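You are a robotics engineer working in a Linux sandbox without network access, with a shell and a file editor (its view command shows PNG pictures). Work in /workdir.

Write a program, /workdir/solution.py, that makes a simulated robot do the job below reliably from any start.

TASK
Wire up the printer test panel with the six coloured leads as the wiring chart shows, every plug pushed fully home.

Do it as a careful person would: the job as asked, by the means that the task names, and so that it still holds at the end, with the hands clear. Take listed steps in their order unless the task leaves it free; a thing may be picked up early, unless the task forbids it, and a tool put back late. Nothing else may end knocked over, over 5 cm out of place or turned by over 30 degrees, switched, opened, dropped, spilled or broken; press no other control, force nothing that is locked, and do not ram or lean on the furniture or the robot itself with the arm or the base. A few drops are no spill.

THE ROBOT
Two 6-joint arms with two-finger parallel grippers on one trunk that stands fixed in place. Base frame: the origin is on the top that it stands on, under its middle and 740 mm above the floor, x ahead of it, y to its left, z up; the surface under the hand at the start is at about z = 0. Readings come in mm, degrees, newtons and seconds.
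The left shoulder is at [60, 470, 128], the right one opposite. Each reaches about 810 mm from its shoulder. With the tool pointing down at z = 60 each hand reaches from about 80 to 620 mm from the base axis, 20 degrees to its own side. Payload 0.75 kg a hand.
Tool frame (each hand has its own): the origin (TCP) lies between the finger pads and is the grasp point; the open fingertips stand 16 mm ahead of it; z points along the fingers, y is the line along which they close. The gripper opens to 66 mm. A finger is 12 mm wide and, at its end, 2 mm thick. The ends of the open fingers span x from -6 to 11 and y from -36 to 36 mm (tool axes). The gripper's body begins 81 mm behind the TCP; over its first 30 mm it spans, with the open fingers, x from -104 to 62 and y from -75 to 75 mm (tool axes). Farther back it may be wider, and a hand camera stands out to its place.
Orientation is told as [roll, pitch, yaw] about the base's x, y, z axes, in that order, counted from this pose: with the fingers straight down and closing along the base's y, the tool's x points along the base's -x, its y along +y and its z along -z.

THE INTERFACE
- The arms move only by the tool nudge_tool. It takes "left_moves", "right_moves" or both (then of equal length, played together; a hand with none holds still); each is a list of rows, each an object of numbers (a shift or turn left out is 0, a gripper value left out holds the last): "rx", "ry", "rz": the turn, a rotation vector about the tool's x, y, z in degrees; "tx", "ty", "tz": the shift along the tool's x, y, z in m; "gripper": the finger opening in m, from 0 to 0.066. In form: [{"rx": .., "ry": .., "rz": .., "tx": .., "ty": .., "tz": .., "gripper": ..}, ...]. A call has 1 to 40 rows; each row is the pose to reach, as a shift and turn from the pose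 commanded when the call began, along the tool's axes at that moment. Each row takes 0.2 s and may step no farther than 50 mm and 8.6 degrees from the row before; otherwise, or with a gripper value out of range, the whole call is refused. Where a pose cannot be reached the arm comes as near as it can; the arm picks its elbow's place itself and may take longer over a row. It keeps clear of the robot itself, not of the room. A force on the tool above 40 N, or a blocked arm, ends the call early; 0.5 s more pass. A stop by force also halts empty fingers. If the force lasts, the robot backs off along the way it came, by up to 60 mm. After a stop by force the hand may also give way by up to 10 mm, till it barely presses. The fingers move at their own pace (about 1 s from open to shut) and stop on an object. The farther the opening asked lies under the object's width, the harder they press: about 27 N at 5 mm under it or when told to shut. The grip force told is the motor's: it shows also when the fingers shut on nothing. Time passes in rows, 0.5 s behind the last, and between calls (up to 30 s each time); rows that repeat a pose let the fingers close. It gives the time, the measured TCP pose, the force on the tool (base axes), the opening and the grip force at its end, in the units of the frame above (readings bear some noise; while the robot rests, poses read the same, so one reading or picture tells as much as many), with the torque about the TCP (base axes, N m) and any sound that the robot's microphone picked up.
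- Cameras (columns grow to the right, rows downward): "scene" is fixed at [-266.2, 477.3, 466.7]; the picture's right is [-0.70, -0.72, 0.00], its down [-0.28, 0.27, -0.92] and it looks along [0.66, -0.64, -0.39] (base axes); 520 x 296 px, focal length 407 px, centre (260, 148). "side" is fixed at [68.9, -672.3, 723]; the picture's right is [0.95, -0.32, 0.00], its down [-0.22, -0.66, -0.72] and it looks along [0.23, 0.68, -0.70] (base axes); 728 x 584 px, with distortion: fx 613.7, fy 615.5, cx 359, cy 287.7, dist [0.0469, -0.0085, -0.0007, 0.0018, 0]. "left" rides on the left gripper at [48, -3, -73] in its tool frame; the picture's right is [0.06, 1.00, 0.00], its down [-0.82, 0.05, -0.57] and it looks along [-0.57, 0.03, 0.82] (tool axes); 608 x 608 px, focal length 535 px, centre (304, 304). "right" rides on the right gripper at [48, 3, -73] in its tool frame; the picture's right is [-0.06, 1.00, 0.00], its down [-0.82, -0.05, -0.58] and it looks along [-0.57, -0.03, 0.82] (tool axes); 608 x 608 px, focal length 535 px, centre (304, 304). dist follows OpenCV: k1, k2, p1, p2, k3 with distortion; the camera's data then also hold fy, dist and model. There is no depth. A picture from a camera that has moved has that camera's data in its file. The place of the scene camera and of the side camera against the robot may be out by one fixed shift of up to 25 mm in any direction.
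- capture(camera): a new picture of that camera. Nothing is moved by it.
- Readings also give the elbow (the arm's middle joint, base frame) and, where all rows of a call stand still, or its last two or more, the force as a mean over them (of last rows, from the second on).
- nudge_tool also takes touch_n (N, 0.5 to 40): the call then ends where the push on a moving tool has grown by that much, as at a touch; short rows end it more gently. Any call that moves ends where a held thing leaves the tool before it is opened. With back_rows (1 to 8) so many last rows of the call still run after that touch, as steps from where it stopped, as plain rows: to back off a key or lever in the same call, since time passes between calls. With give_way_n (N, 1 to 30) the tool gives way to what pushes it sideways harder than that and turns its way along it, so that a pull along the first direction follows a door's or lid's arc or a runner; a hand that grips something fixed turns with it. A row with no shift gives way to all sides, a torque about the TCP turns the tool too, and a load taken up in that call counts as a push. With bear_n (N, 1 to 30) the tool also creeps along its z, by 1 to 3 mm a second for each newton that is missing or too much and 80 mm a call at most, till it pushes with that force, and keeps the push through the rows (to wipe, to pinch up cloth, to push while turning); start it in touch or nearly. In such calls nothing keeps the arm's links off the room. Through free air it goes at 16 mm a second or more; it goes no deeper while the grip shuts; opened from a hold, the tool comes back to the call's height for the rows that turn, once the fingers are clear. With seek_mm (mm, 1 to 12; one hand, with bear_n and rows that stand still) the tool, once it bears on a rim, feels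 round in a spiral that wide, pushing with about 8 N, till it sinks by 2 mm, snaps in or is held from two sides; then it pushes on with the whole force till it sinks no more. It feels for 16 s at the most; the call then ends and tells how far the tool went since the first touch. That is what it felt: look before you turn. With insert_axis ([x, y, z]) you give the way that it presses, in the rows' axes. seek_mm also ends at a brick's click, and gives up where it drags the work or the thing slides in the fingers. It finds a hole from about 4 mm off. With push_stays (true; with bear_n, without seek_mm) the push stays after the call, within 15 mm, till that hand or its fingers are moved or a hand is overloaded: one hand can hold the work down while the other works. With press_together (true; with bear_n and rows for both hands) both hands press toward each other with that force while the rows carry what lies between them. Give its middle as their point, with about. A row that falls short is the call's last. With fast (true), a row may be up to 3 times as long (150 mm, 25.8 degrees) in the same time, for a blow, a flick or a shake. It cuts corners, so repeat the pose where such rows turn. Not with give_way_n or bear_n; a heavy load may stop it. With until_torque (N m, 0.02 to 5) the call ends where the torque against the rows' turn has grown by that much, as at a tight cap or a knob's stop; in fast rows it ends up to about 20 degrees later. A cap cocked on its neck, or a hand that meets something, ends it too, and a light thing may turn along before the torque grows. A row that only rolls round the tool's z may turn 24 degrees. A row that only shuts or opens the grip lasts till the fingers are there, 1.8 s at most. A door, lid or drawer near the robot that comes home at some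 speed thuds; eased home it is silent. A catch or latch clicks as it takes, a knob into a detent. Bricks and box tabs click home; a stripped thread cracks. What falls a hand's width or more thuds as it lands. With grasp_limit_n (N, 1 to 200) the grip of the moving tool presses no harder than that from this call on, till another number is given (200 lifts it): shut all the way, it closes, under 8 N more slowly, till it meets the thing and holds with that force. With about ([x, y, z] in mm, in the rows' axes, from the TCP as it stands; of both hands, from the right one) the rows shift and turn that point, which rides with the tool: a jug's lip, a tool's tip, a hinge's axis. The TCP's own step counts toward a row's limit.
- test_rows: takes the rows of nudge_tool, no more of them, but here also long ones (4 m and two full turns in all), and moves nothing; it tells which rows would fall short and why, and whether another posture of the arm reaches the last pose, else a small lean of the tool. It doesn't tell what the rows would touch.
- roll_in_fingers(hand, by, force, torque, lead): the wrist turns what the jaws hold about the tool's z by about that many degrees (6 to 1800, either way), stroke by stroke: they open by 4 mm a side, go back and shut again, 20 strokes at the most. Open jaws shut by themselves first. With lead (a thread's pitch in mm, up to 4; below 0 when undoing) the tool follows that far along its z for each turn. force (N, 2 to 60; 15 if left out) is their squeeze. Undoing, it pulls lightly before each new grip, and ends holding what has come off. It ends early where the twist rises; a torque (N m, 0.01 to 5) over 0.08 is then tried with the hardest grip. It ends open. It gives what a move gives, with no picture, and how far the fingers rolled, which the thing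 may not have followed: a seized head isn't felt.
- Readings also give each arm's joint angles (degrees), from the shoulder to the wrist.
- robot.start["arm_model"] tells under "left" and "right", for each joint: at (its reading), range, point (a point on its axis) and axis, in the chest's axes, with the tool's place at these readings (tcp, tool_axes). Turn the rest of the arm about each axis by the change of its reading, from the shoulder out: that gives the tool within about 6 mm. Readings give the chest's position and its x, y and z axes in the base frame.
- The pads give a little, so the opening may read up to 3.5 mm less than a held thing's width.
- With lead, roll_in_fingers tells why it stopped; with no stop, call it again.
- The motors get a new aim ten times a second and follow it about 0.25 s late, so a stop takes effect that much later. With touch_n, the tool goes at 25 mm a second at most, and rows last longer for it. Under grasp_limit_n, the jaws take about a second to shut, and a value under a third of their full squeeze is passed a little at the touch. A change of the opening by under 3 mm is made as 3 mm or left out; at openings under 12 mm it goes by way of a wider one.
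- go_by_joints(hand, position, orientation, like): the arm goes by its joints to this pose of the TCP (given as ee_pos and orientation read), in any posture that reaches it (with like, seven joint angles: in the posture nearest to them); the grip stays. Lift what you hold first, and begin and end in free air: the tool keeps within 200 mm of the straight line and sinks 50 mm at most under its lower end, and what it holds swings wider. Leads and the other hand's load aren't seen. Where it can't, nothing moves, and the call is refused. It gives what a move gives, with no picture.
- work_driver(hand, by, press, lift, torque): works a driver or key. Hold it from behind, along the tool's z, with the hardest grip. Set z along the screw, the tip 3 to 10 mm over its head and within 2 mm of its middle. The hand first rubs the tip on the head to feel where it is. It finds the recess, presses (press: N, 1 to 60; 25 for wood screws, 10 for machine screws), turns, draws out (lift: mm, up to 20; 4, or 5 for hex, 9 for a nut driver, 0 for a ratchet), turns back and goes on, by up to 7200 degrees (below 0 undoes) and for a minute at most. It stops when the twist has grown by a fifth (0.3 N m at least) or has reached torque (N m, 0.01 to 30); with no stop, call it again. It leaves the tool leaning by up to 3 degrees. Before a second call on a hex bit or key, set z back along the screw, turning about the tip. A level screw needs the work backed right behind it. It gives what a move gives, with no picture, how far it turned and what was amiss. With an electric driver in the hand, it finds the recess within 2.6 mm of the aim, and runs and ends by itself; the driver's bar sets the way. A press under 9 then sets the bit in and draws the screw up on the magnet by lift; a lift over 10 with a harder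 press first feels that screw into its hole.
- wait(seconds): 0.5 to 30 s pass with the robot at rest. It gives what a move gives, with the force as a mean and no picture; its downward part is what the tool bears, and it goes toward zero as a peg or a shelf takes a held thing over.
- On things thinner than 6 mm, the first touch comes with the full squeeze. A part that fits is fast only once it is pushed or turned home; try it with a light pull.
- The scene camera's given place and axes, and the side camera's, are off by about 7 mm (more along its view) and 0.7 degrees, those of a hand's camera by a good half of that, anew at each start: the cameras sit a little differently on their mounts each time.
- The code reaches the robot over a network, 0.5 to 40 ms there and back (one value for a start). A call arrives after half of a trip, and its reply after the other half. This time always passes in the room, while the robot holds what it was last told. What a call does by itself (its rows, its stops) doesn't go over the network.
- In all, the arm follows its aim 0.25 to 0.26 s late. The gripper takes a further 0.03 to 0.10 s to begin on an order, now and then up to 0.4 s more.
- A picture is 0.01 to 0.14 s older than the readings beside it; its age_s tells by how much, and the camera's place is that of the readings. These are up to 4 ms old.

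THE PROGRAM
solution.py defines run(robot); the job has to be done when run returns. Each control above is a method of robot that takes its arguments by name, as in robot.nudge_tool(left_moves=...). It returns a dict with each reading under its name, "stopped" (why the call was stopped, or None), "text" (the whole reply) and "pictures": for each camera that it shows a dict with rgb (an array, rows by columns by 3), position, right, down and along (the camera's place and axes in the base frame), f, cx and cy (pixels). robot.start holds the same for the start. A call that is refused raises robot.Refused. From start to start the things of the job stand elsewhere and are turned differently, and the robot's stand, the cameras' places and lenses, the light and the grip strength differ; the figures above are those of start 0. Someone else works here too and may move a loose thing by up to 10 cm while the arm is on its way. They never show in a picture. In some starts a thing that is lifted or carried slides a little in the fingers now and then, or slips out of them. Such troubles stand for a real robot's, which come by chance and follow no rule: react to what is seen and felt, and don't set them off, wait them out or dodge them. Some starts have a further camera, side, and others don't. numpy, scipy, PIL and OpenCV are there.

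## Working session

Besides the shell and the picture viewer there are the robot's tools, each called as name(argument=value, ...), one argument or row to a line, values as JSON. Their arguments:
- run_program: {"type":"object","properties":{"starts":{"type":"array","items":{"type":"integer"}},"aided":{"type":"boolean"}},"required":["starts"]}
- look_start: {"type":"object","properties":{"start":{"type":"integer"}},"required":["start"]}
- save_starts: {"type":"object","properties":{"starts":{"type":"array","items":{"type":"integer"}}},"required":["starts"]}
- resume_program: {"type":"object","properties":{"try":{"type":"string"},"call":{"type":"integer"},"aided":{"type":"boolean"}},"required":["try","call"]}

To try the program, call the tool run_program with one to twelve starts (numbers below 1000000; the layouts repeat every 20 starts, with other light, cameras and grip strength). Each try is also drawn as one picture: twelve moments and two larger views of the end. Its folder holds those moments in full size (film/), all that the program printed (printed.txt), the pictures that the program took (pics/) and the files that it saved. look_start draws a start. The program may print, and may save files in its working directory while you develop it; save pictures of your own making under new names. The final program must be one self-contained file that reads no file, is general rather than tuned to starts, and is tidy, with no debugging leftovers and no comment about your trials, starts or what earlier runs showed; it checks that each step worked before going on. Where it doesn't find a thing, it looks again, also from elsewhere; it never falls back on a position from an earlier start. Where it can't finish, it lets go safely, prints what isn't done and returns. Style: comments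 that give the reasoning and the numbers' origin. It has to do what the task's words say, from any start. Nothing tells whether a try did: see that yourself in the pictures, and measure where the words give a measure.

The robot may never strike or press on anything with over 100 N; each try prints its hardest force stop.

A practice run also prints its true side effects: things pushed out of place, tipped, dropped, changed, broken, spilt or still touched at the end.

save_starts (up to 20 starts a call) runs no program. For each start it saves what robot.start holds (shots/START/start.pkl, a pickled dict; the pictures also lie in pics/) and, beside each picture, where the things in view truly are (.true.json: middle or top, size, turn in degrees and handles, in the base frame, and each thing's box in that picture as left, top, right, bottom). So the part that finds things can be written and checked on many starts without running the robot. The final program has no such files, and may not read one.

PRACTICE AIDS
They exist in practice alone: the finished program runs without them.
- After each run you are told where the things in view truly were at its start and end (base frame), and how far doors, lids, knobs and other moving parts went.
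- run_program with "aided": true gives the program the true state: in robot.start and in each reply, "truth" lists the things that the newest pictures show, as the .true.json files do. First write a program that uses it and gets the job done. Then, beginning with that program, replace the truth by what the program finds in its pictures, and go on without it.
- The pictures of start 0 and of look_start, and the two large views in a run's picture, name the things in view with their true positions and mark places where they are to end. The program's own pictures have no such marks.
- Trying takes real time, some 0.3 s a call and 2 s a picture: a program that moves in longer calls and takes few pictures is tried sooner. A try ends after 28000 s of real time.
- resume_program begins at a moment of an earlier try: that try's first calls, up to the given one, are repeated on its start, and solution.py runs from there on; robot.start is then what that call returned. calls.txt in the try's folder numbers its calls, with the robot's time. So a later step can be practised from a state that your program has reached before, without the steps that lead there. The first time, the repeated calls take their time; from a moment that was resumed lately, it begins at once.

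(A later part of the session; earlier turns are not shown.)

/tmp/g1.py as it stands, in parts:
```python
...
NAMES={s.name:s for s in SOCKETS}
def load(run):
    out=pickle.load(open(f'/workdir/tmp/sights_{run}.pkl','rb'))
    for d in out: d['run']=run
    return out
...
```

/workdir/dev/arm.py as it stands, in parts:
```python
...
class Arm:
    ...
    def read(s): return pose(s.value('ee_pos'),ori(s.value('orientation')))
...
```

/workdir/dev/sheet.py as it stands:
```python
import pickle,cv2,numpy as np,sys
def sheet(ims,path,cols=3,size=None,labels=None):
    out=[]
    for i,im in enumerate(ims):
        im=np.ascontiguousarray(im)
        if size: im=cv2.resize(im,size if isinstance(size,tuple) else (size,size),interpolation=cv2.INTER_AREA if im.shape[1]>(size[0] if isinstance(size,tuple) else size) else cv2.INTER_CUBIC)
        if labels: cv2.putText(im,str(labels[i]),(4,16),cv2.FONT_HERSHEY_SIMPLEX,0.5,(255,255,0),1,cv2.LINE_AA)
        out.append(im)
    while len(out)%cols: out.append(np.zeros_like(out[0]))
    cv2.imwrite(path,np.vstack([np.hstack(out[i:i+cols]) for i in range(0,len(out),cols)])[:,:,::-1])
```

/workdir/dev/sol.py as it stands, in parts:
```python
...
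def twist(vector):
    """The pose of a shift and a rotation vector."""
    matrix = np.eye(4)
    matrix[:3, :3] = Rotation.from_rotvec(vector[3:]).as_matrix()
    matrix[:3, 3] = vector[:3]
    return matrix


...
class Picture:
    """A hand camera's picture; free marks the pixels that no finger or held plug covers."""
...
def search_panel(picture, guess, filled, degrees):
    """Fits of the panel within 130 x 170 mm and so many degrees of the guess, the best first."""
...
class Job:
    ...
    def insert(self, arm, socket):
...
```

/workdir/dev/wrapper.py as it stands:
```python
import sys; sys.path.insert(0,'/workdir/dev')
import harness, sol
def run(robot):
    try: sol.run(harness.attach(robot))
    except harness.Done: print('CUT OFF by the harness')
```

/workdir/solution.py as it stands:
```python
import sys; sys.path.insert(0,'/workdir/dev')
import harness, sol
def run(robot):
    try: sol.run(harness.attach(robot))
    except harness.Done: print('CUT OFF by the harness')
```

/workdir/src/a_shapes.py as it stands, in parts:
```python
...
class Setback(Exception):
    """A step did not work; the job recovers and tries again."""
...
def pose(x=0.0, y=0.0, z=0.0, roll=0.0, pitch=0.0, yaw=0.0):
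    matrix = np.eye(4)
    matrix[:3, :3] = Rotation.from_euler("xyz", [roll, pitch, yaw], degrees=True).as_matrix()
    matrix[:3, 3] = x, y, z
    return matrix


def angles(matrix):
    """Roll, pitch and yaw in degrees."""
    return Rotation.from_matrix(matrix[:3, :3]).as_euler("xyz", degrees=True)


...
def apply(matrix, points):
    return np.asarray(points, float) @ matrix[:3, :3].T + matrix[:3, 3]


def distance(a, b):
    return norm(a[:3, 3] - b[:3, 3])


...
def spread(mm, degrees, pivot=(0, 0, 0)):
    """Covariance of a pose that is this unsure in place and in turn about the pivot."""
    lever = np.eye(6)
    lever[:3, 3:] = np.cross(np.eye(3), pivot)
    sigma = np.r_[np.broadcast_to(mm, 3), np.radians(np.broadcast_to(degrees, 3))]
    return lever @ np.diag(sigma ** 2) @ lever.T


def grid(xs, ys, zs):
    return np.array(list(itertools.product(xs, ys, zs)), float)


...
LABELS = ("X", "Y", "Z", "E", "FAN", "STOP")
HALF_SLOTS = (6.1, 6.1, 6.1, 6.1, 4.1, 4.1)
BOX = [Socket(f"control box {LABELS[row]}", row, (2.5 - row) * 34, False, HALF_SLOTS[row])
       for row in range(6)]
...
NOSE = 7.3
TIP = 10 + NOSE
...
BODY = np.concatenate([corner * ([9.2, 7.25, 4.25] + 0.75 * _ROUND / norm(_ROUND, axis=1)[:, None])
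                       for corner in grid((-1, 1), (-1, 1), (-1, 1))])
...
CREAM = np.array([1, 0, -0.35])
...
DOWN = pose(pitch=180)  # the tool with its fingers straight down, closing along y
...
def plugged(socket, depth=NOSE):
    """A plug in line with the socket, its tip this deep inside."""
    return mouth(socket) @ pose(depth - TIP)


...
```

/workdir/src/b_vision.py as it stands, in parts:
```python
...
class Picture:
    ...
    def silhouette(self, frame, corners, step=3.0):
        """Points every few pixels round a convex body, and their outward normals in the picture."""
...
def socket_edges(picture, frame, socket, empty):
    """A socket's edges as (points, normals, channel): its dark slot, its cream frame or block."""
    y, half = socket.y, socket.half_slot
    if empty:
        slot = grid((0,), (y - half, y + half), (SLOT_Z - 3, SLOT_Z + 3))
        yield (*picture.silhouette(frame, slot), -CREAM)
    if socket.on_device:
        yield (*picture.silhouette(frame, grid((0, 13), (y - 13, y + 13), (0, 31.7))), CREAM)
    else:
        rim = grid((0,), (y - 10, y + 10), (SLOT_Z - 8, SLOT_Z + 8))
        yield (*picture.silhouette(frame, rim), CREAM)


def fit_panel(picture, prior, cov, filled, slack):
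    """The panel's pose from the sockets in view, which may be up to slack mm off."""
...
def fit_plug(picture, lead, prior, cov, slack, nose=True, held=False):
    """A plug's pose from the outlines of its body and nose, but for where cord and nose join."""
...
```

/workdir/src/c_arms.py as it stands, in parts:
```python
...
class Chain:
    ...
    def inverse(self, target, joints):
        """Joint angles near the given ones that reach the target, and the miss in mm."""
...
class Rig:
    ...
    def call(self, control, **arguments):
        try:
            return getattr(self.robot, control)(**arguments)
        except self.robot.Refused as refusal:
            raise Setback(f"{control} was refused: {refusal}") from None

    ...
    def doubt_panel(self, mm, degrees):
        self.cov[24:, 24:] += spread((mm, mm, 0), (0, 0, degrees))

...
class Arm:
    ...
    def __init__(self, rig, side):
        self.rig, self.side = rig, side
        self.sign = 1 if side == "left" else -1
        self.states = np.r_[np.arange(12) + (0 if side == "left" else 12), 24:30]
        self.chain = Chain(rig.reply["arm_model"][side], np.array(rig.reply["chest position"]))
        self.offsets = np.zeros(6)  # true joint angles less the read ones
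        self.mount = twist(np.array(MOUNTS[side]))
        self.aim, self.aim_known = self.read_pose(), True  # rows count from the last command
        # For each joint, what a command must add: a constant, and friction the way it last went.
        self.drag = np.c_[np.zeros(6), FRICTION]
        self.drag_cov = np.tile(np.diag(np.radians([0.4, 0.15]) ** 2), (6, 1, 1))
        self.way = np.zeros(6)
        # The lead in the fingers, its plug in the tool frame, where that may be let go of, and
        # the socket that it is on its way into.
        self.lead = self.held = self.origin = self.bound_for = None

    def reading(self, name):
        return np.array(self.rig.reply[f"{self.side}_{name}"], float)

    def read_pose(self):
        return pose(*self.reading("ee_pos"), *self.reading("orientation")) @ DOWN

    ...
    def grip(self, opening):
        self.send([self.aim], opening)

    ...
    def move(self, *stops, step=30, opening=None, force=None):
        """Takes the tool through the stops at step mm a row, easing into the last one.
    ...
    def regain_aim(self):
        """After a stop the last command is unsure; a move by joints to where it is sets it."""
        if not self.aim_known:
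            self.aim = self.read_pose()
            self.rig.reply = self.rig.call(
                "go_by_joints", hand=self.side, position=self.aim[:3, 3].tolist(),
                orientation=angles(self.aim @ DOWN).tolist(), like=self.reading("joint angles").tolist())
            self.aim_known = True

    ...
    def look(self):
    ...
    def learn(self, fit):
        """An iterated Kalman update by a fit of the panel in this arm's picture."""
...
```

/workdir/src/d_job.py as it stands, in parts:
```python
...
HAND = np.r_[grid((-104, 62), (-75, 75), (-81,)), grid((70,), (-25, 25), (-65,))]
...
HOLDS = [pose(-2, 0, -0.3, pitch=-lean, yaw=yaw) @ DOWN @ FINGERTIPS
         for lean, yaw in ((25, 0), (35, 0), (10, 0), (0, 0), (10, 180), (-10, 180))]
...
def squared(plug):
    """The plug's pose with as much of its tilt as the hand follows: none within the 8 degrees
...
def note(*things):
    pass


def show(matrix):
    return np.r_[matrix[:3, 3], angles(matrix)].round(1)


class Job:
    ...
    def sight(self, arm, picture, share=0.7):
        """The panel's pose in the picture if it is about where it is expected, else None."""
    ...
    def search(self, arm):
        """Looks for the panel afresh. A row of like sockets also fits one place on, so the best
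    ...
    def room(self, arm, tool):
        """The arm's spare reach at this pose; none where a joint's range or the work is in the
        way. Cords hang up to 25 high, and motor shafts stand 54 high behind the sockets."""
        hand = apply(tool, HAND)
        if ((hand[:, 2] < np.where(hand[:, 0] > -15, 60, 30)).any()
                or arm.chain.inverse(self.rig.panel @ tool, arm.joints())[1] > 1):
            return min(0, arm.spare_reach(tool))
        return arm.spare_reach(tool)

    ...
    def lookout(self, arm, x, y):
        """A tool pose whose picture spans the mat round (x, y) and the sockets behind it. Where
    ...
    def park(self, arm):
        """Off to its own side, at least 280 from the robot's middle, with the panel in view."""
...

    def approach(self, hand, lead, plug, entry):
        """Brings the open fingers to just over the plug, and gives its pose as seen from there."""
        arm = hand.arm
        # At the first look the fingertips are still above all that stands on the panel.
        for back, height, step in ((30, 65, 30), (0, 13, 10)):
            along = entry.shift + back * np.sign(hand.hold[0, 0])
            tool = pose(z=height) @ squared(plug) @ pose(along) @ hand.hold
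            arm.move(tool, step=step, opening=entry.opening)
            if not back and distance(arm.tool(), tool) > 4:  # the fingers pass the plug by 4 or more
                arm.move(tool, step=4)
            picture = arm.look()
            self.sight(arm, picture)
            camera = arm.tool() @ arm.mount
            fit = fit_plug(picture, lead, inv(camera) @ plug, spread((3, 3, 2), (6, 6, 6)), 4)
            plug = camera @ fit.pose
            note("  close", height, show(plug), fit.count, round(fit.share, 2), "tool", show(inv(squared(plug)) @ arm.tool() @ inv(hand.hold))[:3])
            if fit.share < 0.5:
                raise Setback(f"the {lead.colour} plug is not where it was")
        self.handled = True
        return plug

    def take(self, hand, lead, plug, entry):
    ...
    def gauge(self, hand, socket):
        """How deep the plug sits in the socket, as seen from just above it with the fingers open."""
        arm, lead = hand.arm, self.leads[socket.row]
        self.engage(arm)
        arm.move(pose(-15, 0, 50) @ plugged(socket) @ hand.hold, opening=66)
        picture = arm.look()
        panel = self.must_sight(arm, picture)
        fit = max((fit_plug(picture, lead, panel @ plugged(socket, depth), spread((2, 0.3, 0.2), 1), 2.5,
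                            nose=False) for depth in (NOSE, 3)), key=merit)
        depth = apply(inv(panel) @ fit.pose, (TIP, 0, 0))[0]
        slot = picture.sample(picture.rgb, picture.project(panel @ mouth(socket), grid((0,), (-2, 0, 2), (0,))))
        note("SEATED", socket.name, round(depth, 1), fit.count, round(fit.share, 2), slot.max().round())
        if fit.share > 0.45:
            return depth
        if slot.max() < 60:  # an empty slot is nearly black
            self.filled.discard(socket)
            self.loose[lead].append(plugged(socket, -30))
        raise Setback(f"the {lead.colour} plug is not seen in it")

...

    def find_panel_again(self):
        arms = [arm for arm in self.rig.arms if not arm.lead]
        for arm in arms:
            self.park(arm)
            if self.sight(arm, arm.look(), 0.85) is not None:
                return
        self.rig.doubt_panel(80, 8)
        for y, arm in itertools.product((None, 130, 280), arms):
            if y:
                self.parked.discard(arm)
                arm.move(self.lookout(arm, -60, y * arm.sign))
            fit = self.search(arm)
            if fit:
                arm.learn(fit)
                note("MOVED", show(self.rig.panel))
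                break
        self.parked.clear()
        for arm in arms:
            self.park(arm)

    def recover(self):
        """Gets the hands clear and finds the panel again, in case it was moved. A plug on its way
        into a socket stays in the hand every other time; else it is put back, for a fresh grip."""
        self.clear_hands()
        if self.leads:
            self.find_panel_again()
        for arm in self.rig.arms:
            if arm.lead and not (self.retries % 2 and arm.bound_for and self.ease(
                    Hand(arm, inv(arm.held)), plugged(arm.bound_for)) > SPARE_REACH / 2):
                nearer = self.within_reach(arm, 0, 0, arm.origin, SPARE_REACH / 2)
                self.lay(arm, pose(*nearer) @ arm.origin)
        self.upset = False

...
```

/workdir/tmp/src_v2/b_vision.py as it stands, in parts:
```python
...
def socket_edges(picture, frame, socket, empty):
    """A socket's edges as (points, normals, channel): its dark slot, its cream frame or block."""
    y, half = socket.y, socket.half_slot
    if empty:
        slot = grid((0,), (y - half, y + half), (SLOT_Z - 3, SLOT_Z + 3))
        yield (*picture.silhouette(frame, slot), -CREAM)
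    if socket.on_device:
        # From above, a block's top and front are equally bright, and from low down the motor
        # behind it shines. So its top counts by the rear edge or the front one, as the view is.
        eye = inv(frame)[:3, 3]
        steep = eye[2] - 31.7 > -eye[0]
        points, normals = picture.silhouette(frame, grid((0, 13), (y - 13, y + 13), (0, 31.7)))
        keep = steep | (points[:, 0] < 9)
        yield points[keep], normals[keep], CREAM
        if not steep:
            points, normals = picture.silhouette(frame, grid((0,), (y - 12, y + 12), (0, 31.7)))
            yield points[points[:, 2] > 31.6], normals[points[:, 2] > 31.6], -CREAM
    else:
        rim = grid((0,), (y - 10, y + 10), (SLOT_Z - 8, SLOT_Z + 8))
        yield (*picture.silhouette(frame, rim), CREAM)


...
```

View /workdir/tmp/a.png

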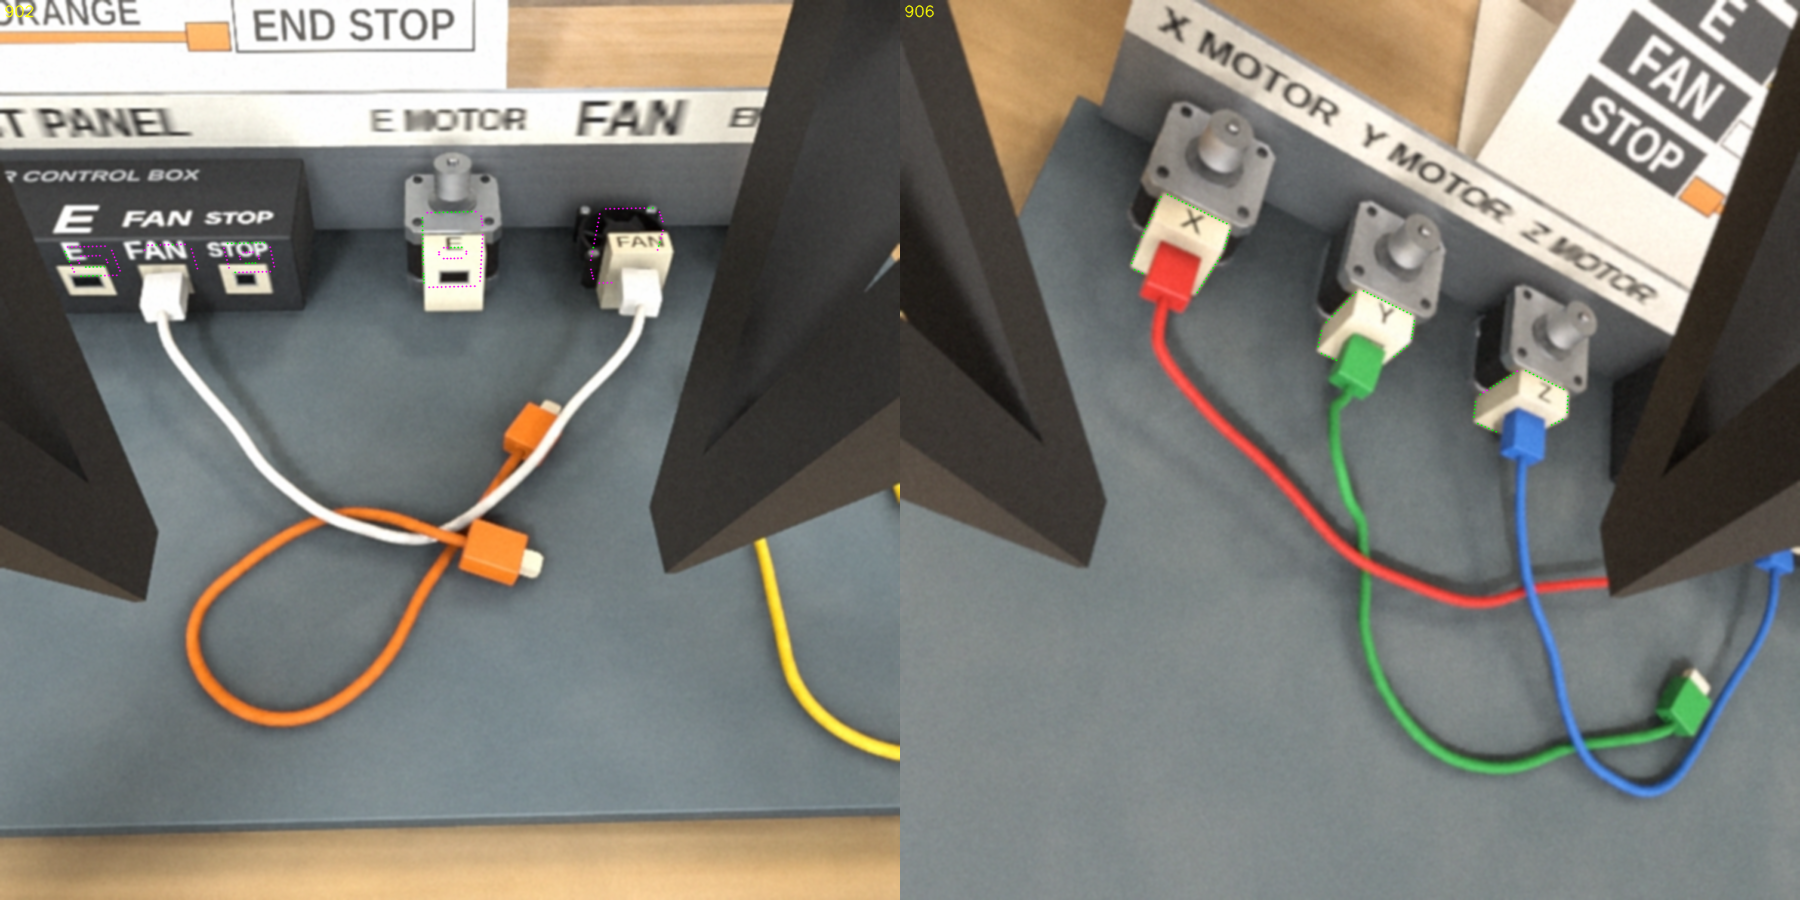

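```bash
cd /workdir; cp -r src tmp/src_v3; python3 - <<'EOF'
import re
def sub(path,old,new):
    s=open(path).read(); assert s.count(old)==1,(path,old,s.count(old)); open(path,'w').write(s.replace(old,new))
B,C,D='src/b_vision.py','src/c_arms.py','src/d_job.py'
sub(B,'''        yield (*picture.silhouette(frame, grid((0, 13), (y - 13, y + 13), (0, 31.7))), CREAM)
''','''        points, normals = picture.silhouette(frame, grid((0, 13), (y - 13, y + 13), (0, 31.7)))
        # A motor's bright rim runs 2 behind the block's rear edge and would be taken for it.
        keep = (points[:, 0] < 12.9) | (points[:, 2] < 31.6) | (socket.row >= MOTORS)
        yield points[keep], normals[keep], CREAM
''')
sub('src/a_shapes.py','''HALF_SLOTS = (6.1, 6.1, 6.1, 6.1, 4.1, 4.1)
''','''MOTORS = 4  # the first rows; they have the wider slots
HALF_SLOTS = MOTORS * (6.1,) + 2 * (4.1,)
''')
sub(C,'''        """After a stop the last command is unsure; a move by joints to where it is sets it."""
        if not self.aim_known:
            self.aim = self.read_pose()
            self.rig.reply = self.rig.call(
                "go_by_joints", hand=self.side, position=self.aim[:3, 3].tolist(),
                orientation=angles(self.aim @ DOWN).tolist(), like=self.reading("joint angles").tolist())
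''','''        """After a stop the last command is unsure; a move by joints to where the tool is sets it.
        Asking for the posture that the arm began in also rights a wrist that has flipped."""
        if not self.aim_known:
            self.aim = self.read_pose()
            self.rig.reply = self.rig.call(
                "go_by_joints", hand=self.side, position=self.aim[:3, 3].tolist(),
                orientation=angles(self.aim @ DOWN).tolist(), like=self.posture)
''')
sub(C,'''        self.offsets = np.zeros(6)  # true joint angles less the read ones
''','''        self.posture = self.reading("joint angles").tolist()
        self.offsets = np.zeros(6)  # true joint angles less the read ones
''')
sub(D,'''        """The arm's spare reach at this pose; none where a joint's range or the work is in the
        way. Cords hang up to 25 high, and motor shafts stand 54 high behind the sockets."""
        hand = apply(tool, HAND)
        if ((hand[:, 2] < np.where(hand[:, 0] > -15, 60, 30)).any()
                or arm.chain.inverse(self.rig.panel @ tool, arm.joints())[1] > 1):
''','''        """The arm's spare reach at this pose; none where a joint's range, a straight wrist or the
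        work is in the way. Cords hang up to 25 high, and motor shafts stand 54 high."""
        hand = apply(tool, HAND)
        joints, miss = arm.chain.inverse(self.rig.panel @ tool, arm.joints())
        if (miss > 1 or joints[4] < np.radians(12)
                or (hand[:, 2] < np.where(hand[:, 0] > -15, 60, 30)).any()):
''')
sub(D,'''        """Brings the open fingers to just over the plug, and gives its pose as seen from there."""
        arm = hand.arm
        # At the first look the fingertips are still above all that stands on the panel.
        for back, height, step in ((30, 65, 30), (0, 13, 10)):
            along = entry.shift + back * np.sign(hand.hold[0, 0])
            tool = pose(z=height) @ squared(plug) @ pose(along) @ hand.hold
            arm.move(tool, step=step, opening=entry.opening)
            if not back and distance(arm.tool(), tool) > 4:  # the fingers pass the plug by 4 or more
                arm.move(tool, step=4)
            picture = arm.look()
            self.sight(arm, picture)
            camera = arm.tool() @ arm.mount
            fit = fit_plug(picture, lead, inv(camera) @ plug, spread((3, 3, 2), (6, 6, 6)), 4)
            plug = camera @ fit.pose
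            note("  close", height, show(plug), fit.count, round(fit.share, 2), "tool", show(inv(squared(plug)) @ arm.tool() @ inv(hand.hold))[:3])
            if fit.share < 0.5:
                raise Setback(f"the {lead.colour} plug is not where it was")
        self.handled = True
        return plug
''','''        """Brings the open fingers to just over the plug, and gives its pose as seen from there."""
        arm, hold = hand
        # At the first look the fingertips are still above all that stands on the panel.
        along = entry.shift + 30 * np.sign(hold[0, 0])
        arm.move(pose(z=65) @ squared(plug) @ pose(along) @ hold, opening=30)
        plug = self.look_again(arm, lead, plug)
        # They come down shut to 2 over the plug and spread there, which pushes aside any cord that
        # hangs beside it. Caught between them, that cord would be pulled out of its sockets.
        height = apply(plug, BODY)[:, 2].max() + 5 - squared(plug)[2, 3]
        tool = pose(z=height) @ squared(plug) @ pose(entry.shift) @ hold
        self.handled = True
        arm.move(tool, step=10, opening=0)
        if distance(arm.tool(), tool) > 3:
            arm.move(tool, step=4)
        arm.grip(entry.opening)
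        return self.look_again(arm, lead, plug)
''')
sub(D,'''    def approach(self, hand, lead, plug, entry):
''','''    def look_again(self, arm, lead, plug):
        picture = arm.look()
        self.sight(arm, picture)
        camera = arm.tool() @ arm.mount
        fit = fit_plug(picture, lead, inv(camera) @ plug, spread((3, 3, 2), (6, 6, 6)), 4)
        note("  close", round(arm.tool()[2, 3]), show(camera @ fit.pose), fit.count, round(fit.share, 2), "tool", show(inv(squared(camera @ fit.pose)) @ arm.tool() @ inv(HOLDS[0]))[:3])
        if fit.share < 0.5:
            raise Setback(f"the {lead.colour} plug is not where it was")
        return camera @ fit.pose

    def approach(self, hand, lead, plug, entry):
''')
sub(D,'''        depth = apply(inv(panel) @ fit.pose, (TIP, 0, 0))[0]
''','''        # Its cord may cock a plug by 5 degrees; it is home when either corner meets the face.
        depth = NOSE + apply(inv(panel) @ fit.pose, grid((10,), (-8, 8), (0,)))[:, 0].max()
''')
sub(D,'''        if fit.share > 0.45:
            return depth
        if slot.max() < 60:  # an empty slot is nearly black
            self.filled.discard(socket)
            self.loose[lead].append(plugged(socket, -30))
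''','''        if fit.share < 0.6 and slot.max() < 60:  # an empty slot is nearly black
            self.filled.discard(socket)
            self.loose[lead].append(plugged(socket, -30))
        elif fit.share > 0.35:  # half of a white plug's outline may be lost against a cream block
            return depth
''')
old=open(D).read(); a=old.index('    def find_panel_again'); b=old.index('    def recover')
open(D,'w').write(old[:a]+'''    def find_panel_again(self, arm):
        self.park(arm)
        if self.sight(arm, arm.look(), 0.85) is not None:
            return
        self.rig.doubt_panel(80, 8)
        self.parked.clear()
        for y in (None, 130, 280):
            if y:
                arm.move(self.lookout(arm, -60, y * arm.sign))
            fit = self.search(arm)
            if fit:
                arm.learn(fit)
                note("MOVED", show(self.rig.panel))
                break
        self.park(arm)

'''+old[b:])
sub(D,'''        if self.leads:
            self.find_panel_again()
''','''        self.rig.doubt_panel(2, 0.5)
        for arm in self.rig.arms:  # both look, for a turned panel may still be in place at one end
            if self.leads and not arm.lead:
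                self.find_panel_again(arm)
''')
EOF
bash dev/build.sh; cat /tmp/t12.py; cat /tmp/t13.py | head -30
```

```text
import sys,pickle,glob,cv2,time; sys.path.insert(0,'/workdir/dev')
import sol, numpy as np; from sol import *
def P(d,free):
    p=Picture({**d,'rgb':cv2.imdecode(d['rgb'],1)}); p.free=np.unpackbits(free).reshape(608,608); return p
rng=np.random.default_rng(0)
for k in sys.argv[1:]:
  out=[]; t=time.time()
  for n,d,free,G in pickle.load(open(f'/workdir/tmp/su_{k}.pkl','rb'))[1][:14]:
    p=P(d,free); G=G@twist(np.r_[rng.normal(0,1,3)*(25,25,4),np.radians(rng.normal(0,1,3)*(1,1,3))])
    fits=search_panel(p,G,set(),18); fits+=search_panel(p,fits[0].pose,set(),1)
    best=max(fits,key=merit); riv=max([merit(f) for f in fits if distance(best.pose,f.pose)>20],default=0)
    out.append(f"{best.count}/{best.share:.2f}/{riv/merit(best):.1f}@{inv(best.pose)[1,3]:.0f}")
  print(k,*out,'%.1fs'%((time.time()-t)/len(out)))
import sys,pickle,glob,cv2,time; sys.path.insert(0,'/workdir/dev')
import sol, numpy as np; from sol import *; from rec import *
def P(d,free,gain=1):
    rgb=cv2.imdecode(d['rgb'],1).astype(np.float32)
    p=Picture({**d,'rgb':np.clip(rgb*gain,0,255)}); p.free=np.unpackbits(free).reshape(608,608); return p
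Y=dict(red=(215,157),green=(91,33),blue=(339,281),yellow=(-281,-339),white=(-33,-91),orange=(-157,-215))
leads=[Lead(c,CHANNELS[c],h-0.6) for c,h in zip(Y,HALF_SLOTS)]
for k in sys.argv[1:]:
  line=[]
  for gain in (1,1.2,0.6):
    miss=[];false=[];n=0
    for d,free,panel in pickle.load(open(f'/workdir/tmp/su_{k}.pkl','rb'))[0]:
        v=MatView(P(d,free,gain),panel)
        for l in leads:
            F=v.plugs(l); T=[pose(-61.5,y,5) for y in Y[l.colour]]
            for t in T:
                if v.picture.shows(panel@t,BODY*1.2).all():
                    n+=1
                    if not any(distance(t,f)<3 and abs(angles(f)[2])<5 and not on_edge(f) for f in F): miss.append(l.colour)
            false+=[(l.colour,show(f).tolist()) for f in F if min(distance(t,f) for t in T)>5]
    line.append(f'{gain}: {n} miss {miss} false {false}')
  r=load(f'016_start{k}'); n=[int(l.split()[0]) for l in open(f'/workdir/runs/016_start{k}/log.txt') if 'votes' in l][0]
  v=[]; sol.note=lambda *a: v.append(a[1]); d=pic(r,n)
  print(k,*line,[read_chart(Picture({**d,'rgb':np.clip(d['rgb']*g,0,255)}))==tuple(Y) for g in (1,1.25,0.6)],v)
```

```bash
cd /workdir; export OMP_NUM_THREADS=1; (python3 /tmp/t12.py 1 2 3 6 8 9 > /tmp/o1.txt &  python3 /tmp/t12.py 10 12 13 14 15 16 > /tmp/o2.txt; wait); cat /tmp/o1.txt /tmp/o2.txt
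cat > /tmp/g4.py <<'EOF'
import sys; sys.path.insert(0,'/tmp')
from g1 import *
import collections
for run in sys.argv[1:]:
    st=collections.defaultdict(list)
    for d in load(run):
        f=fit_panel(picture(d),d['prior'],d['cov'],{NAMES[n] for n in d['filled']},4); st[d['caller']].append((f.share,f.count,d['n']))
    print(run,{k:(len(v),[(round(a,2),b,c) for a,b,c in sorted(v)[:2]]) for k,v in st.items() if k!='approach'})
EOF
(python3 /tmp/g4.py 013_start4 014_start0 014_start5 015_start11 015_start7 > /tmp/o1.txt & python3 /tmp/g4.py 017_start3 017_start9 017_start12 017_start16 > /tmp/o2.txt; wait); cat /tmp/o1.txt /tmp/o2.txt
```

```text
1 201/0.98/0.7@278 74/0.43/-9.2@253 307/1.00/0.7@78 221/1.00/0.7@-221 233/1.00/0.3@-115 302/1.00/0.7@-8 1.1s
2 157/0.98/0.7@279 280/0.98/0.4@111 320/0.99/0.7@75 210/0.99/0.6@-227 251/0.98/0.4@-117 302/0.99/0.7@-11 1.1s
3 200/0.99/0.7@275 249/0.99/0.4@114 321/0.99/0.6@76 220/0.99/0.7@-233 264/0.98/0.3@-114 311/1.00/0.7@-6 1.1s
6 213/0.99/0.7@282 278/0.99/0.3@116 342/1.00/0.6@78 221/1.00/0.7@-223 243/0.99/0.4@-114 298/1.00/0.7@-3 1.1s
8 209/0.99/0.7@271 296/1.00/0.4@111 337/1.00/0.6@73 223/1.00/0.7@-230 255/1.00/0.4@-116 308/1.00/0.7@-8 1.2s
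9 203/0.99/0.6@271 274/1.00/0.3@119 325/1.00/0.6@79 230/1.00/0.5@-230 256/1.00/0.4@-117 311/1.00/0.7@-11 1.1s
10 202/0.97/0.7@288 83/0.49/-0.6@255 309/1.00/0.7@77 221/1.00/0.5@166 231/0.99/0.5@-242 243/0.98/0.4@-117 311/1.00/0.7@-10 1.1s
12 185/0.99/0.6@277 140/0.76/-0.0@275 136/1.00/0.6@309 168/1.00/0.6@196 305/1.00/0.7@77 197/1.00/0.5@166 203/1.00/0.8@-230 377/1.00/0.6@-56 206/1.00/0.7@235 247/1.00/0.3@115 306/1.00/0.7@79 196/1.00/0.8@-228 370/1.00/0.6@-59 206/1.00/0.7@235 1.0s
13 201/0.99/0.7@272 227/1.00/0.1@117 303/1.00/0.7@79 227/1.00/0.6@-236 273/0.98/0.3@-114 317/1.00/0.7@-7 1.2s
14 208/0.99/0.7@269 309/0.99/0.4@111 362/0.99/0.6@73 227/1.00/0.7@-219 257/1.00/0.4@-111 318/1.00/0.7@-1 1.2s
15 174/1.00/0.6@182 289/1.00/0.5@68 313/1.00/0.8@11 219/1.00/0.4@171 232/1.00/0.6@-227 277/0.99/0.4@-117 312/1.00/0.7@-44 1.1s
16 200/0.98/0.6@227 266/1.00/0.3@117 309/1.00/0.7@42 230/0.98/0.6@-222 300/0.99/0.4@-111 341/0.98/0.7@-3 1.1s
013_start4 {'view_mat': (31, [(0.97, 67, 261), (0.98, 222, 236)]), 'take': (25, [(0.0, 0, 265), (0.0, 0, 267)]), 'line_up': (22, [(0.94, 118, 94), (0.96, 132, 92)]), 'gauge': (11, [(0.92, 294, 349), (0.92, 380, 72)])}
014_start0 {'view_mat': (32, [(0.98, 173, 233), (0.98, 150, 170)]), 'take': (26, [(0.0, 0, 287), (0.0, 0, 289)]), 'line_up': (24, [(0.95, 144, 210), (0.96, 107, 95)]), 'gauge': (24, [(0.95, 243, 168), (0.97, 176, 605)])}
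014_start5 {'view_mat': (39, [(0.96, 72, 244), (0.97, 168, 460)]), 'take': (24, [(0.0, 0, 248), (0.0, 0, 250)]), 'line_up': (20, [(0.96, 158, 390), (0.96, 189, 345)]), 'gauge': (10, [(0.93, 366, 77), (0.94, 250, 161)]), 'find_panel_again': (7, [(0.99, 103, 468), (0.99, 104, 513)])}
015_start11 {'view_mat': (30, [(0.97, 74, 243), (0.98, 106, 502)]), 'line_up': (24, [(0.9, 69, 97), (0.96, 110, 180)]), 'gauge': (24, [(0.95, 252, 159), (0.97, 308, 324)])}
015_start7 {'view_mat': (30, [(0.97, 143, 164), (0.97, 144, 119)]), 'line_up': (24, [(0.91, 105, 97), (0.93, 69, 264)]), 'gauge': (24, [(0.94, 169, 505), (0.97, 293, 335)])}
017_start3 {'view_mat': (66, [(0.95, 165, 283), (0.96, 154, 255)]), 'find_panel_again': (13, [(0.91, 88, 945), (0.92, 87, 1208)]), 'line_up': (25, [(0.94, 131, 898), (0.94, 101, 1058)]), 'gauge': (45, [(0.9, 154, 1083), (0.96, 263, 926)])}
017_start9 {'view_mat': (34, [(0.98, 176, 118), (0.98, 138, 662)]), 'line_up': (24, [(0.98, 119, 458), (0.99, 136, 415)]), 'gauge': (35, [(0.94, 260, 479), (0.95, 293, 371)]), 'find_panel_again': (7, [(0.98, 129, 395), (1.0, 227, 241)])}
017_start12 {'view_mat': (54, [(0.13, 24, 373), (0.18, 31, 929)]), 'find_panel_again': (22, [(0.03, 6, 376), (0.97, 99, 787)]), 'line_up': (16, [(0.93, 89, 746), (0.94, 89, 406)]), 'gauge': (17, [(0.92, 254, 246), (0.94, 255, 273)])}
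017_start16 {'view_mat': (46, [(0.93, 127, 666), (0.95, 141, 926)]), 'line_up': (31, [(0.84, 93, 645), (0.85, 118, 625)]), 'gauge': (60, [(0.94, 237, 533), (0.95, 260, 217)]), 'find_panel_again': (7, [(0.93, 94, 664), (0.94, 94, 922)])}
```

```bash
cd /workdir; export OMP_NUM_THREADS=1; sed "s#sys.path.insert(0,'/workdir/dev')#sys.path.insert(0,'/workdir/runs/017_start3')#" /tmp/t12.py > /tmp/t12o.py; python3 /tmp/t12o.py 1 10 12; grep -h search runs/016_start1/log.txt runs/016_start10/log.txt | head -20
```

```text
1 245/0.98/0.7@278 269/1.00/0.3@114 307/1.00/0.7@78 237/1.00/0.6@-221 248/1.00/0.3@-114 302/1.00/0.7@-8 1.0s
10 250/0.98/0.7@288 277/1.00/0.2@115 309/1.00/0.7@77 252/1.00/0.5@166 246/0.99/0.4@-242 258/0.98/0.4@-117 311/1.00/0.7@-10 1.0s
12 231/0.99/0.6@277 78/0.57/0.9@333 169/1.00/0.6@308 205/1.00/0.6@196 305/1.00/0.7@77 228/1.00/0.5@166 219/1.00/0.7@-230 391/1.00/0.5@-56 253/1.00/0.7@235 269/1.00/0.3@115 306/1.00/0.7@79 212/1.00/0.7@-229 384/1.00/0.5@-59 253/1.00/0.7@235 1.0s
18   search left 242 162 245 0.98
20   search left 268 96 269 1.0
22   search left 307 206 307 1.0
25   search right 237 147 237 1.0
27   search right 248 67 248 1.0
29   search right 302 219 302 1.0
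18   search left 246 161 250 0.98
20   search left -15 -64 77 0.37
22   search left 309 214 309 1.0
24   search left 251 121 252 1.0
27   search right 246 108 247 0.99
29   search right 254 84 258 0.98
31   search right 311 227 311 1.0
```

```bash
cd /workdir; export OMP_NUM_THREADS=1; cat > /tmp/t14.py <<'EOF'
import sys,pickle,glob,cv2,time; sys.path.insert(0,'/workdir/dev')
import sol, numpy as np; from sol import *
np.set_printoptions(precision=1,suppress=True,linewidth=200)
def P(d,free):
    p=Picture({**d,'rgb':cv2.imdecode(d['rgb'],1)}); p.free=np.unpackbits(free).reshape(608,608); return p
rng=np.random.default_rng(0)
for k in sys.argv[1:]:
  for n,d,free,G0 in pickle.load(open(f'/workdir/tmp/su_{k}.pkl','rb'))[1][:2]:
    p=P(d,free); res=[]
    for t in range(6):
        G=G0@twist(np.r_[rng.normal(0,1,3)*(25,25,4),np.radians(rng.normal(0,1,3)*(1,1,3))])
        fits=search_panel(p,G,set(),18); fits+=search_panel(p,fits[0].pose,set(),1); res.append((max(fits,key=merit),G))
    T=max((r[0] for r in res),key=merit)
    print(k,n,[(f.count,round(f.share,2),show(inv(T.pose)@G)[2:5].tolist(),(inv(T.pose)[2,3]-inv(G)[2,3]).round()) for f,G in res])
EOF
python3 /tmp/t14.py 1 10 12
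```

```text
1 18 [(201, 0.98, [9.8, -1.6, -0.5], np.float64(1.0)), (202, 0.99, [3.7, -3.0, -0.7], np.float64(-10.0)), (202, 0.99, [2.3, -2.5, -0.6], np.float64(-9.0)), (202, 0.99, [5.9, -0.4, -0.7], np.float64(2.0)), (202, 0.99, [4.1, -2.6, -0.5], np.float64(-8.0)), (202, 0.99, [6.7, -1.2, 0.2], np.float64(2.0))]
1 20 [(248, 1.0, [3.1, 1.6, -2.0], np.float64(2.0)), (248, 1.0, [1.6, -0.0, 0.8], np.float64(5.0)), (248, 1.0, [2.2, -1.0, -0.6], np.float64(-2.0)), (247, 0.99, [1.5, 1.0, -1.8], np.float64(-2.0)), (248, 1.0, [6.8, -0.2, -0.3], np.float64(5.0)), (248, 1.0, [3.2, -2.0, -0.5], np.float64(-2.0))]
10 18 [(202, 0.97, [9.8, -3.2, 2.8], np.float64(5.0)), (202, 0.97, [2.4, -2.8, 2.9], np.float64(3.0)), (202, 0.97, [7.1, -0.5, 2.7], np.float64(11.0)), (202, 0.97, [0.8, -2.6, 3.8], np.float64(2.0)), (202, 0.97, [-1.6, -3.2, 4.0], np.float64(-4.0)), (202, 0.97, [8.2, -3.2, 2.7], np.float64(1.0))]
10 20 [(162, 0.58, [-3.5, 0.8, -0.7], np.float64(-4.0)), (253, 1.0, [5.0, 1.4, 0.2], np.float64(9.0)), (253, 1.0, [0.1, -0.8, -0.7], np.float64(-4.0)), (253, 1.0, [-3.2, -0.4, -1.6], np.float64(-8.0)), (253, 1.0, [-0.3, 1.7, 0.7], np.float64(5.0)), (253, 1.0, [0.4, 1.1, -0.2], np.float64(2.0))]
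12 18 [(185, 0.99, [-6.8, 0.3, -2.5], np.float64(-13.0)), (185, 0.99, [-3.0, 0.1, -1.6], np.float64(-8.0)), (185, 0.99, [-3.9, -1.8, -1.1], np.float64(-15.0)), (185, 0.99, [7.4, 0.6, -1.5], np.float64(5.0)), (185, 0.99, [6.3, 0.6, -0.7], np.float64(5.0)), (185, 0.99, [-4.9, 1.6, -3.6], np.float64(-11.0))]
12 20 [(183, 1.0, [1.9, 0.0, -0.8], np.float64(-1.0)), (140, 0.76, [1.1, -0.1, -2.3], np.float64(-6.0)), (183, 1.0, [-1.4, 1.9, -1.6], np.float64(-4.0)), (183, 1.0, [-3.1, -0.4, -2.0], np.float64(-10.0)), (183, 1.0, [0.3, -1.1, -0.8], np.float64(-5.0)), (104, 0.53, [-3.3, 0.8, -0.6], np.float64(-4.0))]
```

```bash
cd /workdir; cp dev/wrapper.py solution.py
```

```text
(no output)
```

run_program(
  starts=[17,18,19,21,22,26],
)

```text
start 17: the program ran to its end; ended at 672 s after 594 calls; force stops 0; side effects: none; picture: runs/018_start17/film.png
truly, at the start (base frame, mm): red lead middle [266.0, 206.0, 15.0]; red lead plug middle [351.0, 233.0, 17.0], turned -91.0 degrees; red lead plug middle [350.0, 175.0, 17.0], turned -91.0 degrees; green lead middle [263.0, 82.0, 15.0]; green lead plug middle [348.0, 109.0, 17.0], turned -91.0 degrees; green lead plug middle [347.0, 51.0, 17.0], turned -91.0 degrees; blue lead middle [268.0, 330.0, 15.0]; blue lead plug middle [354.0, 357.0, 17.0], turned -91.0 degrees; blue lead plug middle [353.0, 299.0, 17.0], turned -91.0 degrees; yellow lead middle [253.0, -290.0, 15.0]; yellow lead plug middle [339.0, -263.0, 17.0], turned -91.0 degrees; yellow lead plug middle [337.0, -321.0, 17.0], turned -91.0 degrees; white lead middle [260.0, -42.0, 15.0]; white lead plug middle [345.0, -15.0, 17.0], turned -91.0 degrees; white lead plug middle [343.0, -73.0, 17.0], turned -91.0 degrees; orange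 lead middle [256.0, -166.0, 15.0]
truly, at the end (base frame, mm): red lead middle [348.0, 227.0, 25.0]; red lead plug middle [405.0, 351.0, 32.0], turned -89.0 degrees; green lead middle [331.0, 171.0, 22.0]; green lead plug middle [403.0, 271.0, 32.0], turned -89.0 degrees; green lead plug middle [398.0, 68.0, 32.0], turned -95.0 degrees; blue lead middle [321.0, 115.0, 23.0]; blue lead plug middle [401.0, 191.0, 32.0], turned -90.0 degrees; blue lead plug middle [397.0, 34.0, 32.0], turned -93.0 degrees; yellow lead middle [317.0, -78.0, 23.0]; yellow lead plug middle [397.0, -1.0, 32.0], turned -91.0 degrees; yellow lead plug middle [393.0, -159.0, 32.0], turned -92.0 degrees; white lead middle [325.0, -135.0, 22.0]; white lead plug middle [396.0, -35.0, 32.0], turned -91.0 degrees; white lead plug middle [391.0, -238.0, 32.0], turned -92.0 degrees; orange lead middle [339.0, -192.0, 26.0]; orange lead plug middle [395.0, -69.0, 32.0], turned -91.0 degrees
Chart: X red, Y green, Z blue, E yellow, FAN white, STOP orange
All twelve plugs are home.

start 18: the program ran to its end; ended at 650 s after 577 calls; force stops 0; side effects: none; picture: runs/018_start18/film.png
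truly, at the start (base frame, mm): red lead middle [265.0, 111.0, 15.0]; red lead plug middle [350.0, 136.0, 17.0], turned -92.0 degrees; red lead plug middle [349.0, 78.0, 17.0], turned -92.0 degrees; green lead middle [261.0, -14.0, 15.0]; green lead plug middle [347.0, 13.0, 17.0], turned -92.0 degrees; green lead plug middle [345.0, -45.0, 17.0], turned -92.0 degrees; blue lead middle [268.0, 234.0, 15.0]; blue lead plug middle [354.0, 260.0, 17.0], turned -92.0 degrees; blue lead plug middle [353.0, 202.0, 17.0], turned -92.0 degrees; yellow lead middle [249.0, -386.0, 15.0]; yellow lead plug middle [335.0, -359.0, 17.0], turned -92.0 degrees; yellow lead plug middle [333.0, -417.0, 17.0], turned -92.0 degrees; white lead middle [257.0, -138.0, 15.0]; white lead plug middle [343.0, -111.0, 17.0], turned -92.0 degrees; white lead plug middle [341.0, -169.0, 17.0], turned -92.0 degrees; orange lead middle [253.0, -262.0, 15.0]
truly, at the end (base frame, mm): red lead middle [347.0, 131.0, 25.0]; red lead plug middle [405.0, 254.0, 32.0], turned -89.0 degrees; red lead plug middle [397.0, 6.0, 32.0], turned -95.0 degrees; green lead middle [330.0, 75.0, 22.0]; green lead plug middle [403.0, 175.0, 32.0], turned -90.0 degrees; green lead plug middle [396.0, -29.0, 32.0], turned -94.0 degrees; blue lead middle [320.0, 19.0, 23.0]; blue lead plug middle [400.0, 95.0, 32.0], turned -90.0 degrees; blue lead plug middle [395.0, -63.0, 32.0], turned -93.0 degrees; yellow lead middle [314.0, -174.0, 23.0]; yellow lead plug middle [394.0, -97.0, 32.0], turned -92.0 degrees; yellow lead plug middle [389.0, -255.0, 32.0], turned -92.0 degrees; white lead middle [321.0, -230.0, 22.0]; white lead plug middle [393.0, -131.0, 32.0], turned -91.0 degrees; white lead plug middle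 [387.0, -335.0, 32.0], turned -93.0 degrees; orange lead middle [336.0, -288.0, 26.0]
Chart: X red, Y green, Z blue, E yellow, FAN white, STOP orange
All twelve plugs are home.

start 19: the program ran to its end; ended at 650 s after 581 calls; force stops 0; side effects: none; picture: runs/018_start19/film.png
truly, at the start (base frame, mm): red lead middle [227.0, 102.0, 15.0]; red lead plug middle [311.0, 131.0, 17.0], turned -89.0 degrees; red lead plug middle [312.0, 73.0, 17.0], turned -89.0 degrees; green lead middle [228.0, -22.0, 15.0]; green lead plug middle [313.0, 7.0, 17.0], turned -89.0 degrees; green lead plug middle [313.0, -51.0, 17.0], turned -89.0 degrees; blue lead middle [225.0, 225.0, 15.0]; blue lead plug middle [310.0, 255.0, 17.0], turned -89.0 degrees; blue lead plug middle [311.0, 197.0, 17.0], turned -89.0 degrees; yellow lead middle [232.0, -395.0, 15.0]; yellow lead plug middle [317.0, -365.0, 17.0], turned -89.0 degrees; yellow lead plug middle [317.0, -423.0, 17.0], turned -89.0 degrees; white lead middle [230.0, -146.0, 15.0]; white lead plug middle [314.0, -117.0, 17.0], turned -89.0 degrees; white lead plug middle [315.0, -175.0, 17.0], turned -89.0 degrees; orange lead middle [231.0, -271.0, 15.0]
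truly, at the end (base frame, mm): red lead middle [308.0, 126.0, 25.0]; red lead plug middle [361.0, 251.0, 32.0], turned -86.0 degrees; red lead plug middle [364.0, 3.0, 32.0], turned -94.0 degrees; green lead middle [294.0, 69.0, 22.0]; green lead plug middle [362.0, 172.0, 32.0], turned -87.0 degrees; green lead plug middle [364.0, -32.0, 32.0], turned -92.0 degrees; blue lead middle [286.0, 13.0, 23.0]; blue lead plug middle [363.0, 92.0, 32.0], turned -88.0 degrees; blue lead plug middle [365.0, -66.0, 32.0], turned -92.0 degrees; yellow lead middle [289.0, -181.0, 23.0]; yellow lead plug middle [365.0, -100.0, 32.0], turned -87.0 degrees; yellow lead plug middle [367.0, -258.0, 32.0], turned -90.0 degrees; white lead middle [298.0, -235.0, 22.0]; white lead plug middle [366.0, -134.0, 32.0], turned -89.0 degrees; white lead plug middle [368.0, -337.0, 32.0], turned -93.0 degrees; orange lead middle [315.0, -293.0, 25.0]
Chart: X red, Y green, Z blue, E yellow, FAN white, STOP orange
All twelve plugs are home.

start 21: the program ran to its end; ended at 731 s after 650 calls; force stops 0; side effects: none; picture: runs/018_start21/film.png
truly, at the start (base frame, mm): red lead middle [267.0, 109.0, 15.0]; red lead plug middle [352.0, 136.0, 17.0], turned -91.0 degrees; red lead plug middle [351.0, 78.0, 17.0], turned -91.0 degrees; green lead middle [265.0, -15.0, 15.0]; green lead plug middle [350.0, 12.0, 17.0], turned -91.0 degrees; green lead plug middle [349.0, -45.0, 17.0], turned -91.0 degrees; blue lead middle [268.0, 233.0, 15.0]; blue lead plug middle [354.0, 260.0, 17.0], turned -91.0 degrees; blue lead plug middle [353.0, 202.0, 17.0], turned -91.0 degrees; yellow lead middle [260.0, -387.0, 15.0]; yellow lead plug middle [345.0, -359.0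, 17.0], turned -91.0 degrees; yellow lead plug middle [344.0, -417.0, 17.0], turned -91.0 degrees; white lead middle [263.0, -139.0, 15.0]; white lead plug middle [348.0, -111.0, 17.0], turned -91.0 degrees; white lead plug middle [348.0, -169.0, 17.0], turned -91.0 degrees; orange lead middle [262.0, -263.0, 15.0]
truly, at the end (base frame, mm): red lead middle [348.0, 131.0, 25.0]; red lead plug middle [404.0, 255.0, 32.0], turned -87.0 degrees; red lead plug middle [401.0, 6.0, 32.0], turned -94.0 degrees; green lead middle [333.0, 75.0, 22.0]; green lead plug middle [403.0, 175.0, 32.0], turned -89.0 degrees; green lead plug middle [400.0, -28.0, 32.0], turned -94.0 degrees; blue lead middle [323.0, 18.0, 23.0]; blue lead plug middle [402.0, 95.0, 32.0], turned -88.0 degrees; blue lead plug middle [400.0, -62.0, 32.0], turned -92.0 degrees; yellow lead middle [321.0, -174.0, 23.0]; yellow lead plug middle [400.0, -96.0, 32.0], turned -91.0 degrees; yellow lead plug middle [398.0, -254.0, 32.0], turned -91.0 degrees; white lead middle [329.0, -231.0, 22.0]; white lead plug middle [399.0, -130.0, 32.0], turned -90.0 degrees; white lead plug middle [396.0, -334.0, 32.0], turned -92.0 degrees; orange lead middle [344.0, -288.0, 26.0]
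Chart: X red, Y green, Z blue, E yellow, FAN white, STOP orange
All twelve plugs are home.

start 22: the program ran to its end; ended at 698 s after 627 calls; force stops 0; side effects: none; picture: runs/018_start22/film.png
truly, at the start (base frame, mm): red lead middle [244.0, 102.0, 15.0]; red lead plug middle [328.0, 133.0, 17.0], turned -88.0 degrees; red lead plug middle [330.0, 75.0, 17.0], turned -88.0 degrees; green lead middle [248.0, -22.0, 15.0]; green lead plug middle [332.0, 9.0, 17.0], turned -88.0 degrees; green lead plug middle [333.0, -48.0, 17.0], turned -88.0 degrees; blue lead middle [240.0, 226.0, 15.0]; blue lead plug middle [324.0, 257.0, 17.0], turned -88.0 degrees; blue lead plug middle [326.0, 199.0, 17.0], turned -88.0 degrees; yellow lead middle [259.0, -394.0, 15.0]; yellow lead plug middle [343.0, -362.0, 17.0], turned -88.0 degrees; yellow lead plug middle [345.0, -420.0, 17.0], turned -88.0 degrees; white lead middle [252.0, -146.0, 15.0]; white lead plug middle [335.0, -114.0, 17.0], turned -88.0 degrees; white lead plug middle [337.0, -172.0, 17.0], turned -88.0 degrees; orange lead middle [256.0, -270.0, 15.0]
truly, at the end (base frame, mm): red lead middle [324.0, 128.0, 25.0]; red lead plug middle [375.0, 255.0, 32.0], turned -86.0 degrees; green lead middle [311.0, 71.0, 22.0]; green lead plug middle [377.0, 175.0, 32.0], turned -86.0 degrees; green lead plug middle [384.0, -28.0, 32.0], turned -91.0 degrees; blue lead middle [304.0, 14.0, 23.0]; blue lead plug middle [380.0, 95.0, 32.0], turned -87.0 degrees; blue lead plug middle [385.0, -63.0, 32.0], turned -90.0 degrees; yellow lead middle [311.0, -179.0, 22.0]; yellow lead plug middle [386.0, -97.0, 32.0], turned -87.0 degrees; yellow lead plug middle [391.0,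 -255.0, 32.0], turned -89.0 degrees; white lead middle [322.0, -235.0, 22.0]; white lead plug middle [387.0, -131.0, 32.0], turned -86.0 degrees; white lead plug middle [394.0, -335.0, 32.0], turned -89.0 degrees; orange lead middle [340.0, -291.0, 26.0]; orange lead plug middle [388.0, -165.0, 32.0], turned -87.0 degrees
Chart: X red, Y green, Z blue, E yellow, FAN white, STOP orange
All twelve plugs are home.

start 26: the program ran to its end; ended at 692 s after 619 calls; force stops 0; side effects: none; picture: runs/018_start26/film.png
truly, at the start (base frame, mm): red lead middle [265.0, 105.0, 15.0]; red lead plug middle [350.0, 131.0, 17.0], turned -91.0 degrees; red lead plug middle [349.0, 73.0, 17.0], turned -91.0 degrees; green lead middle [262.0, -20.0, 15.0]; green lead plug middle [347.0, 8.0, 17.0], turned -91.0 degrees; green lead plug middle [346.0, -50.0, 17.0], turned -91.0 degrees; blue lead middle [267.0, 228.0, 15.0]; blue lead plug middle [353.0, 255.0, 17.0], turned -91.0 degrees; blue lead plug middle [352.0, 197.0, 17.0], turned -91.0 degrees; yellow lead middle [254.0, -392.0, 15.0]; yellow lead plug middle [340.0, -364.0, 17.0], turned -91.0 degrees; yellow lead plug middle [338.0, -422.0, 17.0], turned -91.0 degrees; white lead middle [260.0, -144.0, 15.0]; white lead plug middle [345.0, -116.0, 17.0], turned -91.0 degrees; white lead plug middle [344.0, -174.0, 17.0], turned -91.0 degrees; orange lead middle [257.0, -268.0, 15.0]
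truly, at the end (base frame, mm): red lead middle [347.0, 126.0, 25.0]; red lead plug middle [404.0, 250.0, 32.0], turned -89.0 degrees; red lead plug middle [398.0, 1.0, 32.0], turned -94.0 degrees; green lead middle [331.0, 70.0, 22.0]; green lead plug middle [402.0, 170.0, 32.0], turned -89.0 degrees; green lead plug middle [398.0, -33.0, 32.0], turned -94.0 degrees; blue lead middle [321.0, 13.0, 23.0]; blue lead plug middle [400.0, 90.0, 32.0], turned -90.0 degrees; blue lead plug middle [397.0, -68.0, 32.0], turned -92.0 degrees; yellow lead middle [317.0, -179.0, 23.0]; yellow lead plug middle [397.0, -102.0, 32.0], turned -91.0 degrees; yellow lead plug middle [393.0, -260.0, 32.0], turned -91.0 degrees; white lead middle [325.0, -236.0, 22.0]; white lead plug middle [396.0, -136.0, 32.0], turned -90.0 degrees; white lead plug middle [392.0, -339.0, 32.0], turned -92.0 degrees; orange lead middle [340.0, -293.0, 26.0]
Chart: X red, Y green, Z blue, E yellow, FAN white, STOP orange
control box Y: the green plug is not where it was
All twelve plugs are home.
```

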